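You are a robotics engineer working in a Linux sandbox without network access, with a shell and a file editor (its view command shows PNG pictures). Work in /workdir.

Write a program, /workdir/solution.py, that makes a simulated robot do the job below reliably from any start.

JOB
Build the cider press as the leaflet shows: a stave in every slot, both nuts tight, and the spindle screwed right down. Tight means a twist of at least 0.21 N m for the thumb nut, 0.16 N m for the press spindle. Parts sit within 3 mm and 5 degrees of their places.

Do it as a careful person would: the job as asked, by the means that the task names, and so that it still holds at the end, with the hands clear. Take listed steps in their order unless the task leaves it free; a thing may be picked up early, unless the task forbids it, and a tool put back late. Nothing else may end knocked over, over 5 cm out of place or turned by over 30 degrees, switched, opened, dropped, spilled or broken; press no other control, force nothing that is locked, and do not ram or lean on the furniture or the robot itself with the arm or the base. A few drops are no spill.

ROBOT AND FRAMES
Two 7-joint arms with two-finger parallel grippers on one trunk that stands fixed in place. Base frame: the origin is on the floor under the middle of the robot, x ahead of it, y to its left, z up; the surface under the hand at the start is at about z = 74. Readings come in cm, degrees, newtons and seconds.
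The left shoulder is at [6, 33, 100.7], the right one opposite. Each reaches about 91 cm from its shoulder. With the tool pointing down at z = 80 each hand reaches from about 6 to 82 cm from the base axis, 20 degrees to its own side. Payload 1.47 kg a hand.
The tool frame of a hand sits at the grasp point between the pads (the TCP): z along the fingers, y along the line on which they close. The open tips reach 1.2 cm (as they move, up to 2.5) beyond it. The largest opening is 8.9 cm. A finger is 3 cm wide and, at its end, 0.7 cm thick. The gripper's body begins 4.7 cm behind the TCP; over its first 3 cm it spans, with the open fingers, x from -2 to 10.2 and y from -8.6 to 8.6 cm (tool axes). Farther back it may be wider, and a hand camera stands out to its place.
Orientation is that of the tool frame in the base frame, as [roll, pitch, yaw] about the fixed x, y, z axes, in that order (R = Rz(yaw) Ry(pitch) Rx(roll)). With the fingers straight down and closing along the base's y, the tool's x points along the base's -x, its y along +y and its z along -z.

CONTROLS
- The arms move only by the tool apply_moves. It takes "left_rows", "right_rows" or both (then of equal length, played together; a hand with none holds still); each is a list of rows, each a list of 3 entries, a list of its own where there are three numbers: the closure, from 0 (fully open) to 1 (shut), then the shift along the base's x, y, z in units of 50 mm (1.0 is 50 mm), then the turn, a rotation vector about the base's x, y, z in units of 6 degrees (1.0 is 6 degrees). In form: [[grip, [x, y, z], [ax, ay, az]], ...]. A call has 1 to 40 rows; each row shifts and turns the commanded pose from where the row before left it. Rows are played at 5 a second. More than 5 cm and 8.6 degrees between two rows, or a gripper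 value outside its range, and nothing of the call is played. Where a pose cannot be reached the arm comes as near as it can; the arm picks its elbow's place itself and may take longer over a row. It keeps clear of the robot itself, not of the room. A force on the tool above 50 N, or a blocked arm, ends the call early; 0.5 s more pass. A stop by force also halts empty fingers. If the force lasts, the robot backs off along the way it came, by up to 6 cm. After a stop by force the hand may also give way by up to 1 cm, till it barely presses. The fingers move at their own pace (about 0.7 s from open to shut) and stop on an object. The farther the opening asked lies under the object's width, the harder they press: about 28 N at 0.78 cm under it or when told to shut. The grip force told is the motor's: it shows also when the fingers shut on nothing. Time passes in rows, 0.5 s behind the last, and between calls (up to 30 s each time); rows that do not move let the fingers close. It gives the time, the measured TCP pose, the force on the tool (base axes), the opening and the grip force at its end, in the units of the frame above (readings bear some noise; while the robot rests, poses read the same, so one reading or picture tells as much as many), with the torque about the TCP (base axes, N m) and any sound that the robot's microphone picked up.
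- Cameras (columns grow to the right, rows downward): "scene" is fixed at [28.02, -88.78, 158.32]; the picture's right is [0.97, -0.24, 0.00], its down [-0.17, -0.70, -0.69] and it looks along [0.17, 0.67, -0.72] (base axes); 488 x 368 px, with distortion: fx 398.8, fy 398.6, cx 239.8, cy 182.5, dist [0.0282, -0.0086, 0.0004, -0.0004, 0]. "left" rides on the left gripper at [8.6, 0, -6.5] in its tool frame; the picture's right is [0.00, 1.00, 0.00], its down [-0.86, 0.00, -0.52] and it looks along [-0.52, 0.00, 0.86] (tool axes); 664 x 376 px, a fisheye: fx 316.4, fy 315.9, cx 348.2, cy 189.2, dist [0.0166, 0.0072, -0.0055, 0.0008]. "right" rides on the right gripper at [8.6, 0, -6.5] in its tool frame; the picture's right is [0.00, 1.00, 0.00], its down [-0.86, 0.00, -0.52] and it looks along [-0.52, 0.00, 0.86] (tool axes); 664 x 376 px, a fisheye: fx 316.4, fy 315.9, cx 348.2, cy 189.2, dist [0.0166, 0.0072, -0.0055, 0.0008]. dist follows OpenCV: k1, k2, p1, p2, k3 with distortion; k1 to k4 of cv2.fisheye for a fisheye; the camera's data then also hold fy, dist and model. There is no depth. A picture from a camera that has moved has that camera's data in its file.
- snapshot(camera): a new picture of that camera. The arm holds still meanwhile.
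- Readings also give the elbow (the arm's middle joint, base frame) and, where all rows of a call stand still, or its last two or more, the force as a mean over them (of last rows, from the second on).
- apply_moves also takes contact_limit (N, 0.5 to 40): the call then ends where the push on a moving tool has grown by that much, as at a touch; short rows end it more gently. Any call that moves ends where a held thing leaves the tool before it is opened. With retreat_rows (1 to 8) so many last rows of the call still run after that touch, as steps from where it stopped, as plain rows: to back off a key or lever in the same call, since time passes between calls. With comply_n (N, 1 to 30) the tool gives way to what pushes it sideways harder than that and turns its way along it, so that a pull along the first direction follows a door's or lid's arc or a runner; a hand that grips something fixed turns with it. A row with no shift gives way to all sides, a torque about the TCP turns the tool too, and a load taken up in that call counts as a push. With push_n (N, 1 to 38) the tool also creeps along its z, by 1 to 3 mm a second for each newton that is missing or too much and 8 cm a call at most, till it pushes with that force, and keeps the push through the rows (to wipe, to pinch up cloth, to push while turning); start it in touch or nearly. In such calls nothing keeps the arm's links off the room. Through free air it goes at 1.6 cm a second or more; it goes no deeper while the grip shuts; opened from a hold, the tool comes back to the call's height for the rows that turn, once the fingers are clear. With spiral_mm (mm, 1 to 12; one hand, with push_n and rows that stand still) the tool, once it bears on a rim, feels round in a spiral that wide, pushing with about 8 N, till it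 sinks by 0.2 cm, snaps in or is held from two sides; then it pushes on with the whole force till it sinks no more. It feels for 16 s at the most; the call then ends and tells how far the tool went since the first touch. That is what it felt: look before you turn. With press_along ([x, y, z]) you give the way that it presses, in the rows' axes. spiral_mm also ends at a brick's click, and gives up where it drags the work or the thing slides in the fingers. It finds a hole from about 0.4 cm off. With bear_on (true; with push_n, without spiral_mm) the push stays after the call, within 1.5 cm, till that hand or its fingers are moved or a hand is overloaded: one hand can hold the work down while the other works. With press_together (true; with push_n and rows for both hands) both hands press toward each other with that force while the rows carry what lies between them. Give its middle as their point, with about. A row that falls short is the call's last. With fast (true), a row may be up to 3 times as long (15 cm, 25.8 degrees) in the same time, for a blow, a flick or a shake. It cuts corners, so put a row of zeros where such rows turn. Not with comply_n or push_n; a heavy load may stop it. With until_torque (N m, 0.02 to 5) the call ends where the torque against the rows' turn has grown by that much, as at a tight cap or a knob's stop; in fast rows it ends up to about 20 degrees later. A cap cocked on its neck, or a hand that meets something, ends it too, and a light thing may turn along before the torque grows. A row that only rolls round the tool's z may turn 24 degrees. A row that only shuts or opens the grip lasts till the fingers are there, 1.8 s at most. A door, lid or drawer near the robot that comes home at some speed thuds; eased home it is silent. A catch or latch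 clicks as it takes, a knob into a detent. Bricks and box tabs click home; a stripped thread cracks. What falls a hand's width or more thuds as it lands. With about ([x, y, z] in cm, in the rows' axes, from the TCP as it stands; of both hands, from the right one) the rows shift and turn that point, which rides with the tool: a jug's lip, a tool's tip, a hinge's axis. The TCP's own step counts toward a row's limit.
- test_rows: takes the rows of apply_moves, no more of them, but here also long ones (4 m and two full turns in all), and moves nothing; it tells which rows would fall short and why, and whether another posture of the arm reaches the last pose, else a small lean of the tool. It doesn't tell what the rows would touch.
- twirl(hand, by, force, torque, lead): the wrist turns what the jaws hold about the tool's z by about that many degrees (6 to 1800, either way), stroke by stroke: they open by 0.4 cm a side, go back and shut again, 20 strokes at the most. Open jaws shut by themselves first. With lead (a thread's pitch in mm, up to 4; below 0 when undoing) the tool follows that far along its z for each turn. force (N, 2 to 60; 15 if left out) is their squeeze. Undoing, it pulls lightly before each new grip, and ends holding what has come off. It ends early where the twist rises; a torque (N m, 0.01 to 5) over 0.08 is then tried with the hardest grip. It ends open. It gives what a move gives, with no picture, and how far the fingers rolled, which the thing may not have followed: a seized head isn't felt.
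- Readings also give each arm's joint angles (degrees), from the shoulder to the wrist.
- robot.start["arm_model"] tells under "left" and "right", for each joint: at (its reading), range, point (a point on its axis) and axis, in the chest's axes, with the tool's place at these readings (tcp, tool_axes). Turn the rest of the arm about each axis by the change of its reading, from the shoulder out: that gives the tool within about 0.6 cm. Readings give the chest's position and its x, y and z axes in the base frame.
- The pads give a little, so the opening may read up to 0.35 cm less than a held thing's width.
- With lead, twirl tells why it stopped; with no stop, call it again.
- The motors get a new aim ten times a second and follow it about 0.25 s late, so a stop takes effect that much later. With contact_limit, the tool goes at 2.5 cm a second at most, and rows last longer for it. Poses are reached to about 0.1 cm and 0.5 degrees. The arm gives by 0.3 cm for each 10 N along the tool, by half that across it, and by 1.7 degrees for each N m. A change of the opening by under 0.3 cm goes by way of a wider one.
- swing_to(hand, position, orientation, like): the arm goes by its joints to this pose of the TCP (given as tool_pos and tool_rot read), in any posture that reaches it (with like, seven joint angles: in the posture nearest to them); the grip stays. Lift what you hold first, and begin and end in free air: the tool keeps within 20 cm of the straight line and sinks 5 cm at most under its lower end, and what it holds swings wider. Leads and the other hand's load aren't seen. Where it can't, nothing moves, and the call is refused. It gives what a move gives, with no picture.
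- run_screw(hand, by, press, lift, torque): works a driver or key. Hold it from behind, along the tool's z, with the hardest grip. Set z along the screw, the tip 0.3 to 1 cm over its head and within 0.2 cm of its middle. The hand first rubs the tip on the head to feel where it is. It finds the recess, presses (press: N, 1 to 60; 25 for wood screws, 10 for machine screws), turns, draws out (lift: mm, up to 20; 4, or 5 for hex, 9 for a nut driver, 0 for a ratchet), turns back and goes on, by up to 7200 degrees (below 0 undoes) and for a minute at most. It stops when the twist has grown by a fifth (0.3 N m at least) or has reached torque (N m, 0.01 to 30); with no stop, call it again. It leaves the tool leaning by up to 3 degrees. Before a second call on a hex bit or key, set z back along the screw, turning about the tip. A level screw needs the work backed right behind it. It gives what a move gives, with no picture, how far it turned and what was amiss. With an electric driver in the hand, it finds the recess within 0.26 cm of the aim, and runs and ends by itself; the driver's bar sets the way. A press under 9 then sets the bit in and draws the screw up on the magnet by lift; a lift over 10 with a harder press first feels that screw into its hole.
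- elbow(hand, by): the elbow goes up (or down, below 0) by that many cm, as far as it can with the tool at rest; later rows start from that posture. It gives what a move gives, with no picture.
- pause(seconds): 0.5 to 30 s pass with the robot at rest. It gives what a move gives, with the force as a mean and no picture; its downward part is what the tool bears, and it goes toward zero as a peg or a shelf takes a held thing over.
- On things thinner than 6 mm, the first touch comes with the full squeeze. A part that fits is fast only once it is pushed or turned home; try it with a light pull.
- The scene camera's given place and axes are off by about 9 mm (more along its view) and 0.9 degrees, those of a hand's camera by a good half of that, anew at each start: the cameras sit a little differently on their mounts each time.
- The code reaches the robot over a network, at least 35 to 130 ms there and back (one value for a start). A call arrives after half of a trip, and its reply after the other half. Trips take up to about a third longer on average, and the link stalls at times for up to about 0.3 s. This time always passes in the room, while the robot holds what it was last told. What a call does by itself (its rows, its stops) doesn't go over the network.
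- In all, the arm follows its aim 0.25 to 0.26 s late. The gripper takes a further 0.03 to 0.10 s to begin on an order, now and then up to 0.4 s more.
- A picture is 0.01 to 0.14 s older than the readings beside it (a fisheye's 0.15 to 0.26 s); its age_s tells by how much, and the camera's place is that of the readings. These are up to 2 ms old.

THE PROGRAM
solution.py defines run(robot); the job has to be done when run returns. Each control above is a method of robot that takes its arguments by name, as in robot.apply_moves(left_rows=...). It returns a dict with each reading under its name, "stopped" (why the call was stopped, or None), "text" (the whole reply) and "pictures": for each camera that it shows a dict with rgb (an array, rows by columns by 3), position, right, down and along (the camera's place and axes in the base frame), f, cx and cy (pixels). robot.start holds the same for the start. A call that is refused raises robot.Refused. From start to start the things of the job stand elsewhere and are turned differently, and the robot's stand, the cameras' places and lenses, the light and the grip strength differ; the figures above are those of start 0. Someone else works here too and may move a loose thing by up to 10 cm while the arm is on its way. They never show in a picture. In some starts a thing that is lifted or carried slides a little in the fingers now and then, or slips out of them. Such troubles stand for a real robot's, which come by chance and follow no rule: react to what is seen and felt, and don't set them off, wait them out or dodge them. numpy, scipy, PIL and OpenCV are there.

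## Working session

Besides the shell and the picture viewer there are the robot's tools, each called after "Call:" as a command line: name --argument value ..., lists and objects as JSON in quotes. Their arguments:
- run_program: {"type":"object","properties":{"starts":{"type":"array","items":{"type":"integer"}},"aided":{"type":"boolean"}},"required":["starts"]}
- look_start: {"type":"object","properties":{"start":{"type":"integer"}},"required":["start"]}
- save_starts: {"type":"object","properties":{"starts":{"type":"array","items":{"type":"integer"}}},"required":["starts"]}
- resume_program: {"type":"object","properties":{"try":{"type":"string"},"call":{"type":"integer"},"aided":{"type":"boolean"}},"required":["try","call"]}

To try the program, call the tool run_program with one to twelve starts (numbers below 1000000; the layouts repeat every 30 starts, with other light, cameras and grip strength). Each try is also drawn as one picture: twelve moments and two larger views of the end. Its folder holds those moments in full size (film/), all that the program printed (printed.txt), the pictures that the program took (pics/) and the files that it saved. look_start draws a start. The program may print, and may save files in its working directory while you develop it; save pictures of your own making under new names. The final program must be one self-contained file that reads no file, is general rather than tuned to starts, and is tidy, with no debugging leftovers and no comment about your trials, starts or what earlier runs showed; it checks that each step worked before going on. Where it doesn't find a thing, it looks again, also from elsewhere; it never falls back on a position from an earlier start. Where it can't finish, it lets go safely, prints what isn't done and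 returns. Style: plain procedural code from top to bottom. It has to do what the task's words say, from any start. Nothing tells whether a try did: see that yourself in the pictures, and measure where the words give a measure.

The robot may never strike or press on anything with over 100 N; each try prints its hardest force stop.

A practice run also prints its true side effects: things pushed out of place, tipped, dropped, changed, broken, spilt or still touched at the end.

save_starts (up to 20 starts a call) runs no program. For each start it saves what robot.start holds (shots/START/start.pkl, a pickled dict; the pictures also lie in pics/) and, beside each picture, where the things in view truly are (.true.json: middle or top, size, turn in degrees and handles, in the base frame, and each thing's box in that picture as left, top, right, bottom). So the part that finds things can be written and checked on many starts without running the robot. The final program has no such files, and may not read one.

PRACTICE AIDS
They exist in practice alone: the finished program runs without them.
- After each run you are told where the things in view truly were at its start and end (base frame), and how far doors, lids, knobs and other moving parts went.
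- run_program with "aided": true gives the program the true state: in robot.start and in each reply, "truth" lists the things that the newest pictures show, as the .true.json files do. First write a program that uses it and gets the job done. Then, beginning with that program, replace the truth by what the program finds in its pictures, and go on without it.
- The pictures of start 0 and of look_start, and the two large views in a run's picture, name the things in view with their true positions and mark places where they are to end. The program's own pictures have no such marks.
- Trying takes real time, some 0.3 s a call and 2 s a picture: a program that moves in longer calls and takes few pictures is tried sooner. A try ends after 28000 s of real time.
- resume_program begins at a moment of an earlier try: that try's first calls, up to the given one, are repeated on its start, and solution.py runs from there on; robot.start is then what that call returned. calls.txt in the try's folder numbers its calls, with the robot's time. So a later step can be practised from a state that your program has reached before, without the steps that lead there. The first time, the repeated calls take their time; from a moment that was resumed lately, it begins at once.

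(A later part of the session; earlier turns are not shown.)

```bash
cd /workdir && wc -l src/* && cat src/10_head.py src/20_shapes.py src/25_motion.py
```

```text
   39 src/05_dev.txt
   99 src/10_head.py
  187 src/20_shapes.py
  222 src/25_motion.py
  224 src/30_vision.py
   86 src/35_hunt.py
  122 src/40_survey.py
  194 src/50_plan.py
  236 src/60_handle.py
   83 src/90_run.py
 1492 total
"""Builds the cider press of the leaflet with two arms and their hand cameras.

Lengths are in cm and angles in degrees. A pose is a 4 x 4 matrix in the base frame. A part's own frame
has its origin in the middle of its underside, with z along its upright axis.
"""
import contextlib
import functools
import itertools

import cv2
import numpy as np
from scipy import ndimage
from scipy.spatial.transform import Rotation

HANDS = {'left': 1, 'right': -1}
UP = np.array([0., 0., 1.])
TABLE = 74.
FULL_OPEN = 8.9
TRAVEL_MARGIN = 1.3

state = {}


class Trouble(Exception):
    """The work cannot go on; the text says what was seen or felt."""


class Mishap(Trouble):
    """A step did not work, but may be tried again."""


# ---------------------------------------------------------------- poses

def shift(x=0., y=0., z=0.):
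    pose = np.eye(4)
    pose[:3, 3] = x, y, z
    return pose


def turn(x=0., y=0., z=0.):
    """The pose of a rotation vector."""
    pose = np.eye(4)
    pose[:3, :3] = Rotation.from_rotvec([x, y, z], degrees=True).as_matrix()
    return pose


def nudge(six):
    return shift(*six[:3]) @ turn(*six[3:6])


def inv(pose):
    return np.linalg.inv(pose)


def apply(pose, points):
    return np.asarray(points) @ pose[:3, :3].T + pose[:3, 3]


def rotvec(pose):
    return Rotation.from_matrix(pose[:3, :3]).as_rotvec(degrees=True)


def angle_of(pose):
    return np.linalg.norm(rotvec(pose))


def heading(vector):
    return np.degrees(np.arctan2(vector[1], vector[0]))


def pointing_down(yaw, pitch=0.):
    """A tool orientation. At yaw 0 the camera is on the robot's side; a negative pitch raises it."""
    return turn(z=yaw) @ turn(y=-pitch) @ np.diag([-1., 1., -1., 1.])


def lean_and_yaw(tool):
    """Splits a tool orientation into a lean from the vertical (a rotation vector) and a yaw."""
    axis = np.cross(-UP, tool[:3, 2])
    size = np.linalg.norm(axis)
    lean = axis / max(size, 1e-9) * np.degrees(np.arctan2(size, -tool[2, 2]))
    return lean, heading((turn(*-lean) @ tool)[:, 1]) - 90


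def shoulder(hand):
    return np.array([6., 33. * HANDS[hand], 100.7])


def wrist_roll(hand, tool):
    """The tool's yaw from the arm's direction, 0 to 360: about the last joint's angle plus 180."""
    return HANDS[hand] * (lean_and_yaw(tool)[1] - heading(tool[:3, 3] - shoulder(hand))) % 360


def spare_reach(hand, tool):
    """How far the pose lies inside the arm's reach; negative if it is too far out or too close."""
    wrist = tool[:3, 3] - 24.7 * tool[:3, 2] - shoulder(hand)
    along = wrist @ tool[:3, 2]
    span = np.hypot(np.sqrt(max(wrist @ wrist - along ** 2, 0.)) - 7.6, along)
    return min(64.2 - span, span - 23.)


# ---------------------------------------------------------------- shapes

def disc(radius, low, high, bore=0., lobes=0., at=(0., 0.), bevel=(0., 0.)):
    """An upright cylinder, bevelled below and above. A solid of no height is only an outline, such as a hole's."""
    return dict(radius=radius, bore=bore, lobes=lobes, low=low, high=high, pose=shift(*at), bevel=bevel)


def block(half_x, half_y, low, high, at=(0., 0.), yaw=0.):
    return dict(half=np.array([half_x, half_y]), low=low, high=high, pose=turn(z=yaw) @ shift(*at), bevel=(0., 0.))


def rim(solid, radius, spacing):
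    """Points round a solid's plan, and the outward normals there."""
    if 'half' in solid:
        points, normals = [], []
        for normal in np.array([[1., 0], [0, 1], [-1, 0], [0, -1]]):
            side = normal[::-1] * solid['half']
            count = max(2, int(2 * np.abs(side).sum() / spacing))
            points += [normal * solid['half'] + side * t for t in np.arange(1 - count, count, 2) / (count + .5)]
            normals += [normal] * count
    else:
        angle = np.linspace(0, 2 * np.pi, max(12, int(2 * np.pi * radius / spacing)), endpoint=False)
        out = np.c_[np.cos(angle), np.sin(angle)]
        points = out * (radius + solid['lobes'] * np.cos(6 * angle))[:, None]
        normals = points + out[:, ::-1] * [-1, 1] * (6 * solid['lobes'] * np.sin(6 * angle))[:, None]
        normals /= np.linalg.norm(normals, axis=1)[:, None]
    return np.pad(points, ((0, 0), (0, 1))), np.pad(normals, ((0, 0), (0, 1)))


def edges_of(solid, spacing):
    """Rows of point, direction and the normals of the two faces that meet there."""
    rows = []
    flat = solid['low'] == solid['high']
    face = -UP if flat and solid['low'] == 0 else UP
    under, over = solid['bevel']
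    for point, normal in zip(*rim(solid, solid.get('radius'), spacing)):
        along = np.cross(UP, normal)
        rows.append([point + UP * solid['high'] - over * (UP + normal), along, face, face if flat else normal])
        if not flat:
            rows.append([point + UP * solid['low'] + under * (UP - normal), along, -UP, normal])
    if solid.get('bore'):
        for point, normal in zip(*rim(solid, solid['bore'], spacing)):
            for z, end in (solid['high'], UP), (solid['low'], -UP):
                rows.append([point + UP * z, np.cross(UP, normal), end, end])
    if 'half' in solid:
        for z in np.arange(solid['low'] + spacing, solid['high'] - spacing / 2, 2 * spacing):
            for x, y in (1, 1), (1, -1), (-1, 1), (-1, -1):
                rows.append([[*(solid['half'] * [x, y]), z], UP, [x, 0, 0], [0, y, 0]])
    rows = np.array(rows) @ solid['pose'][:3, :3].T
    rows[:, 0] += solid['pose'][:3, 3]
    return rows


def inside(solid, points):
    local = apply(inv(solid['pose']), points)
    level = (local[..., 2] > solid['low']) & (local[..., 2] < solid['high'])
    if 'half' in solid:
        return level & (np.abs(local[..., :2]) < solid['half']).all(-1)
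    radius = np.hypot(local[..., 0], local[..., 1])
    return level & (radius < solid['radius'] - solid['lobes']) & (radius >= solid['bore'])


def cloud(solid, spacing):
    """Points all through a solid, its edges included."""
    half = solid['half'] if 'half' in solid else [solid['radius'] + solid['lobes']] * 2
    spans = (-half[0], half[0]), (-half[1], half[1]), (solid['low'], solid['high'])
    fewest = (2, 2, 2) if 'half' in solid else (7, 7, 2)
    axes = [np.linspace(a, b, int(np.clip((b - a) / spacing + 2, least, 20))) for (a, b), least in zip(spans, fewest)]
    points = np.stack(np.meshgrid(*axes), -1).reshape(-1, 3)
    if 'radius' in solid:
        radius = np.maximum(np.hypot(points[:, 0], points[:, 1]), 1e-9)
        points[:, :2] *= (np.minimum(radius, half[0]) / radius)[:, None]
    return apply(solid['pose'], points)


def shape(solids, period, tint, spacing=.4, bulk=()):
    """period: the turn after which the thing looks the same (0 if it is round); bulk: solids with no clear edges."""
    edges = np.concatenate([edges_of(solid, spacing) for solid in solids])
    solids = [solid for solid in (*solids, *bulk) if solid['high'] > solid['low']]
    faces = []
    for solid in solids:
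        ring = .6 * rim(solid, (solid.get('radius', 0) + solid.get('bore', 0)) / 1.2, 4 * spacing)[0]
        faces.append(apply(solid['pose'], ring + UP * solid['high']))
    widest = max(solids, key=lambda solid: solid.get('radius') or solid['half'].max())
    return dict(solids=solids, edges=edges, faces=np.concatenate(faces), period=period, tint=tint, spacing=spacing,
                clouds=[cloud(solid, 1.3) for solid in solids], middle=UP * (widest['low'] + widest['high']) / 2)


def upper_part(model, low):
    """The model with only those edges and outlines that lie above low."""
    return dict(model, edges=model['edges'][model['edges'][:, 0, 2] > low],
                solids=[solid for solid in model['solids'] if solid['high'] > low])


def middle_of(thing):
    return apply(thing['pose'], thing['model']['middle'])


def upside_down(model):
    return shift(*model['middle']) @ turn(x=180) @ shift(*-model['middle'])


def occupied(points, things):
    """Which of the points lie inside one of the things."""
    taken = np.zeros(points.shape[:-1], bool)
    for thing in things:
        local = apply(inv(thing['pose']), points)
        for solid in thing['model']['solids']:
            taken |= inside(solid, local)
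    return taken


def rack_shape(full):
    """A rack with a stave standing at each of the given places."""
    solids = [block(6.3, 4.8, 0, 2.42)]
    for at in RACK_PLACES:
        solids.append(block(1.18, .48, 2.42, 10.6, at) if at in full else block(1.3, .6, 2.42, 2.42, at))
    return shape(solids, 180 if len(full) in (0, 6) else 360, 'wood', .7)


def leaflet_shape():
    """It is found by the foot of its sloping sheet; as an obstacle it is a flight of steps."""
    foot = shape([dict(block(5., 21., -.1, 0), pose=turn(y=-61) @ shift(5.))], 120, 'white', 1.)
    steps = [block(13 - 1.2 * k, 21.3, 0, 4.45 * (k + 1), (13 + 1.2 * k, 0)) for k in range(6)]
    return dict(foot, edges=foot['edges'][foot['edges'][:, 0, 2] < 8], clouds=[cloud(step, 30.) for step in steps])


def fingertip(width):
    """How far the tips reach beyond the TCP at this opening."""
    return np.sqrt(5.5 ** 2 - (width / 2 - .9) ** 2) - 3


def finger_solids(width):
    tip = fingertip(width)
    return [block(1.5, thick / 2, low, high, (0, side * (width + thick) / 2))
            for side in (-1, 1) for thick, low, high in ((.7, tip - 1, tip), (1.3, -2, tip - 1))]


def knuckle_solids(width):
    return [block(.8, .5, -6, -1.9 - .65 * step, (0, side * min(width / 2 + 1.8 + .95 * step, 8.1)))
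            for side in (-1, 1) for step in range(4)]


HAND_BODY = [block(2.3, 5.2, -8.5, -4.7), block(3.7, 5.2, -15, -8.5), block(1.3, 1.7, -15, -8.5, (-4.3, 0)),
             block(4.4, 2., -10, -6., (6.8, 0)), disc(5.5, -28, -15)]
CAMERA_MOUNT = shift(8.6, 0, -6.5) @ turn(z=90) @ turn(x=-31.13)
DECK = 4.8
POST = 10.4
STUD_TOP = 18.6
RACK_PLACES = [(x, y) for y in (-2.9, 2.9) for x in (-4., 0., 4.)]
SLOTS = [block(.52, 1.22, DECK, DECK, (6, 0), 30 * k) for k in range(12)]
POSTS = [disc(radius, low, high, at=(0, side * POST))
         for side in (-1, 1) for radius, low, high in ((.8, 3, 15), (.39, 15, STUD_TOP))]
CASTING = [disc(8.5, 0, DECK - .05), block(1.9, 12., 0, 2.5), block(12.5, .8, 0, 3.5)]
CASTING += [block(10.5, 1., 0, 1.5, yaw=yaw) for yaw in (-37, 37)]
# Limits of log(red / green), log(green / blue) and log(green), each less the table's.
TINTS = {
    'table': ((-.1, -.15, -1), (.07, .15, .8)),
    'red': ((.4, -.3, -3), (3, .4, .3)),
    'wood': ((.17, -.02, -1.8), (.9, .9, .5)),
    'brown': ((.2, -.1, -2.5), (.9, .6, -.25)),
    'black': ((-.15, -.4, -4), (.35, .15, -.5)),
    'brass': ((.1, .25, -1.6), (.9, 3, .6)),
    'white': ((.05, -.25, -.5), (.35, .05, .7)),
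}
SHAPES = {
    'deck': shape(SLOTS, 30, 'red', .5, CASTING[:1]),
    'base': shape(SLOTS + POSTS, 180, 'red', .5, CASTING),
    'leaflet': leaflet_shape(),
    'plate': shape([disc(5.21, 0, 1.43, bevel=(.18, 0)), disc(.78, 1.43, 6.1, bevel=(0, .07))], 0, 'wood'),
    'spacer': shape([disc(2.41, 0, 3.02, bore=.86, bevel=(.08, .04))], 0, 'brown', .3),
    'thrust block': shape([disc(1.86, 0, 2.71, bevel=(.06, .02)), disc(.9, 0, 0)], 0, 'black', .3),
    'stave': shape([block(1.18, .48, 0, 9.6)], 180, 'wood', .22),
    'hoop': shape([disc(7.2, 0, 2.05, bore=5.6)], 0, 'red', .7),
    'beam': shape([block(12.2, 1.8, 0, 2.22), disc(1.6, 2.22, 2.6, bore=.74), disc(.74, 0, 0)]
                  + [disc(.455, z, z, at=(x, 0)) for x in (-POST, POST) for z in (0, 2.22)], 180, 'wood', .6),
    'nut': shape([disc(1.48, 0, 1.6, bore=.39, bevel=(.17, .03))], 0, 'brass', .25),
    'spindle': shape([disc(.55, .2, 5.), disc(1.27, 5., 6.37), disc(2.45, 6.37, 7.7, lobes=.24, bevel=(.06, .05))],
                     60, 'red', .3),
    'rack': rack_shape(RACK_PLACES),
    'arm base': shape([disc(9., 0, 38)], 0, 'white', 3.),
    'holder': shape([block(3.48, 3.48, 0, 4.62), block(.78, .78, 4.62, 4.62)], 90, 'wood', .6),
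}

# What is seen of a part from above once it is in the press.
IN_PRESS = dict(SHAPES, stave=upper_part(SHAPES['stave'], 8.6), spindle=upper_part(SHAPES['spindle'], 6.4))

# ---------------------------------------------------------------- room to move

def height_map(margin, without=()):
    """The height of whatever stands on the table, grown by margin, in cells of a millimetre."""
    heights = np.full((1500, 2000), TABLE, np.float32)
    clouds = [apply(thing['pose'], points) for thing in state['things']
              if not any(thing is other for other in without) for points in thing['model']['clouds']]
    for points in sorted(clouds, key=lambda points: points[:, 2].max()):
        outline = cv2.convexHull(np.round(points[:, 1::-1] * 10 + [1000, 100]).astype(np.int32))
        top = float(points[:, 2].max() + margin)
        cv2.fillConvexPoly(heights, outline, top)
        cv2.polylines(heights, [outline], True, top, max(1, int(20 * margin)))
    return heights


def map_cells(points):
    return tuple(np.clip(points[..., :2] * 10 + [100.5, 1000.5], 0, [1499, 1999]).astype(int).T)


def lift_needed(heights, pose, points):
    """How far points that ride with the pose must rise to be above the map; below 0 if they are."""
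    points = apply(pose, points)
    return (heights[map_cells(points)] - points[:, 2]).max()


@functools.lru_cache(64)
def hand_points(*widths):
    """Points of the fingers and of the rest of the hand at these openings, in the tool frame."""
    fingers = [cloud(solid, .4) for width in widths for solid in finger_solids(width)]
    knuckles = [cloud(solid, 1.) for width in widths for solid in knuckle_solids(width)]
    return np.concatenate(fingers), np.concatenate(knuckles + [cloud(solid, 1.4) for solid in HAND_BODY])


def load_points(part):
    return apply(part['grip'], np.concatenate(part['model']['clouds']))


def forearm_points(hand, tool):
    """Points under the wrist and the forearm at their lowest, in the tool frame."""
    home = apply(inv(tool), shoulder(hand))
    wrist = np.r_[7.6 * home[:2] / np.hypot(*home[:2]), -24.7]
    elbow = (home + wrist) / 2 + tool[2, :3] * (np.sqrt(max(65 ** 2 - ((home - wrist) ** 2).sum(), 0)) / 2 - 5)
    line = wrist + np.linspace(0, .7, 12)[:, None] * (elbow - wrist)
    under = [turn(z=yaw)[:3, 0] * out - UP * drop for yaw in range(0, 360, 60) for out, drop in ((2.5, 6), (5.5, 3))]
    return (line[:, None] + np.array(under) @ tool[:3, :3]).reshape(-1, 3)


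def sweep(hand, start, end, roll):
    """Poses from start to end, turning the way that the wrist's range allows; roll is the wrist's at the start."""
    side = HANDS[hand]
    (lean, yaw), end_lean = lean_and_yaw(start), lean_and_yaw(end)[0]
    yaw += side * 360 * round((roll - side * (yaw - heading(start[:3, 3] - shoulder(hand)))) / 360)
    end_yaw = heading(end[:3, 3] - shoulder(hand)) + side * wrist_roll(hand, end)
    turning = np.hypot(end_yaw - yaw, np.linalg.norm(end_lean - lean))
    count = int(max(np.linalg.norm((end - start)[:3, 3]) / 1.3, turning / 4)) + 2
    return [shift(*(start + (end - start) * t)[:3, 3]) @ turn(*(lean + (end_lean - lean) * t))
            @ pointing_down(yaw + (end_yaw - yaw) * t) for t in np.linspace(0, 1, count)]


def sweeps(hand, start, end, roll):
    """The direct sweep, then some that bend aside over the table, and last one that leads by the middle."""
    direct = sweep(hand, start, end, roll)
    yield direct
    bends = []
    for distance, yaw in itertools.product((8, 16, 26), range(0, 360, 30)):
        place = start[:3, 3] + distance * turn(z=yaw)[:3, 0]
        pose = direct[int(len(direct) * distance / (distance + np.linalg.norm(end[:3, 3] - place) + 1e-6))]
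        swing = heading(place - shoulder(hand)) - heading(pose[:3, 3] - shoulder(hand))
        if on_table(place, 3.):
            bends.append(shift(*place[:2], pose[2, 3]) @ turn(z=swing) @ shift(*-pose[:3, 3]) @ pose)
    for bend in bends + [shift(48, 22 * HANDS[hand], 100) @ pointing_down(180)]:
        yield sweep(hand, start, bend, roll) + sweep(hand, bend, end, wrist_roll(hand, bend))[1:]


def on_table(place, margin):
    """Whether a place lies within the part of the table on which the things stood."""
    low, high = state['table']
    return (place[:2] > low + margin).all() and (place[:2] < high - margin).all()


def arch(hand, poses, heights, points):
    """The poses raised to the lowest arch that clears the map, or None if that is out of reach."""
    levels = [pose[2, 3] + max(lift_needed(heights, pose, np.r_[points, forearm_points(hand, pose)]), 0)
              for pose in poses]
    levels = ndimage.maximum_filter1d(levels, 5)
    levels = np.minimum(np.maximum.accumulate(levels), np.maximum.accumulate(levels[::-1])[::-1])
    raised = [shift(z=level - pose[2, 3]) @ pose for level, pose in zip(levels, poses)]
    return raised if min(spare_reach(hand, pose) for pose in raised) > -.5 else None


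def route(hand, target):
    """Poses that lead to the target, or to the lowest clear pose above it.

    A load is carried low, round things rather than over them where that is not much farther.
    """
    held, start = state['held'].get(hand), tool_pose(hand)
    points = np.concatenate([*hand_points(opening(hand)), *([load_points(held)] if held else [])])
    heights = np.maximum(height_map(TRAVEL_MARGIN, without=[held]), TABLE + 2)
    floor = min(start[2, 3], target[2, 3])
    least, best = np.inf, None
    for poses in sweeps(hand, start, target, state['now'][hand + '_joint angles'][6] + 180):
        poses = arch(hand, [shift(z=floor - pose[2, 3]) @ pose for pose in poses] if held else poses, heights, points)
        if poses:
            places = np.array(poses)[:, :3, 3]
            cost = np.linalg.norm(np.diff(places[:, :2], axis=0), axis=1) @ (places[1:, 2] - floor + 3)
            if cost < least:
                least, best = cost, poses
            if not held:
                break
    if not best:
        raise Mishap('there is no clear way for the %s hand' % hand)
    end = shift(z=max(lift_needed(heights, target, np.r_[points, forearm_points(hand, target)]), 0)) @ target
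    return best[:-1:2] + [best[-1], end]


# ---------------------------------------------------------------- moving

def call(name, **arguments):
    """Calls the robot, keeps its readings and follows what the hands hold."""
    try:
        reply = getattr(state['robot'], name)(**arguments)
    except state['robot'].Refused as refusal:
        raise Mishap('the robot refused: %s' % refusal)
    state['now'].update(reply)
    for hand, part in list(state['held'].items()):
        part['pose'] = tool_pose(hand) @ part['grip']
        if opening(hand) < .5:
            del state['held'][hand]
            raise Mishap('the %s has slipped out of the fingers' % part['kind'])
    return reply


def tool_pose(hand):
    pose = shift(*state['now'][hand + '_tool_pos'])
    pose[:3, :3] = Rotation.from_euler('xyz', state['now'][hand + '_tool_rot'], degrees=True).as_matrix()
    return pose


def opening(hand):
    return state['now'][hand + '_gripper_width']


def still_rows(hand, count):
    return {hand + '_rows': [[state['closure'][hand], [0, 0, 0], [0, 0, 0]]] * count}


def set_fingers(hand, width):
    state['closure'][hand] = float(np.clip(1 - width / FULL_OPEN, 0, 1))
    call('apply_moves', **still_rows(hand, 3))


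def move(hand, poses, step=1., rest=0, **options):
    """Takes the tool through the poses, step cm a row at most; gives the reason if it was stopped.

    Rows count from the commanded pose, which the tool meets only roughly. So that pose is kept track of, and
    pulled part of the way to each reading.
    """
    rows, last = [], state['aim'].pop(hand, tool_pose(hand))
    for pose in poses:
        way, angle = (pose - last)[:3, 3], rotvec(pose @ inv(last))
        count = int(max(np.linalg.norm(way) / step, np.linalg.norm(angle) / 8.2)) + 1
        rows += [[state['closure'][hand], list(way / count / 5), list(angle / count / 6)]] * count
        last = pose
    rows += still_rows(hand, rest)[hand + '_rows']
    for first in range(0, len(rows), 40):
        stopped = call('apply_moves', **{hand + '_rows': rows[first:first + 40]}, **options)['stopped']
        if stopped:
            dev_note('stopped', stopped[:300] if 'as was asked' not in stopped else '')  # DEV
            return stopped
    error = inv(last) @ tool_pose(hand)
    if np.linalg.norm(error[:3, 3]) < .4:
        state['aim'][hand] = last @ nudge(.3 * np.r_[error[:3, 3], rotvec(error)])
    return None


def rise(hand, height, **options):
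    return move(hand, [shift(z=height) @ state['aim'].get(hand, tool_pose(hand))], **options)


def feel(name, hand, **arguments):
    """A call in which the robot chooses the tool's way itself."""
    state['aim'].pop(hand, None)
    return call(name, **arguments, **(dict(hand=hand) if name == 'twirl' else still_rows(hand, 5)))


def travel(hand, target):
    poses, loaded = route(hand, target), hand in state['held']
    stopped = poses[0][2, 3] > tool_pose(hand)[2, 3] + .3 and move(hand, poses[:1], step=1. if loaded else 2.)
    stopped = stopped or move(hand, poses[1:-1], step=2.7) or move(hand, poses[-1:], step=2., rest=3)
    if stopped:
        raise Mishap('the %s hand was stopped on its way: %s' % (hand, stopped))
    error = inv(poses[-1]) @ tool_pose(hand)
    dev_note('joints', hand, state['now'][hand + '_joint angles'])  # DEV
    if np.linalg.norm(error[:3, 3]) > 1.5 or angle_of(error) > 5:
        dev_note('short', dev_six(poses[-1]), dev_six(error), state['now'][hand + '_joint angles'], [l for l in state['now']['text'].splitlines() if 'reach' in l])  # DEV
        raise Mishap('the %s hand fell short of its aim' % hand)


def park(hand):
    """Takes the hand aside, and the arm back into the plain posture, out of which it drifts as it works."""
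    dev_note('park', hand, state['now'][hand + '_joint angles'])  # DEV
    pose = shift(55, 56 * HANDS[hand], 112) @ pointing_down(205 * HANDS[hand])
    try:
        travel(hand, pose)
    except Mishap:
        if np.linalg.norm((tool_pose(hand) - pose)[:3, 3]) > 12:
            raise
    state['aim'].pop(hand, None)
    state['out'].discard(hand)
    call('swing_to', hand=hand, position=pose[:3, 3].tolist(), like=[-25, 14, 0, 74, 0, 92, 0],
         orientation=Rotation.from_matrix(pose[:3, :3]).as_euler('xyz', degrees=True).tolist())
    dev_note('   parked', state['now'][hand + '_joint angles'])  # DEV


def use(hand):
    """Clears the table of the other hand. An upper arm that has twisted would lose reach, so it is set right."""
    for other in state['out'] - {hand}:
        park(other)
    if abs(state['now'][hand + '_joint angles'][2]) > 35:
        park(hand)
    state['out'].add(hand)
```

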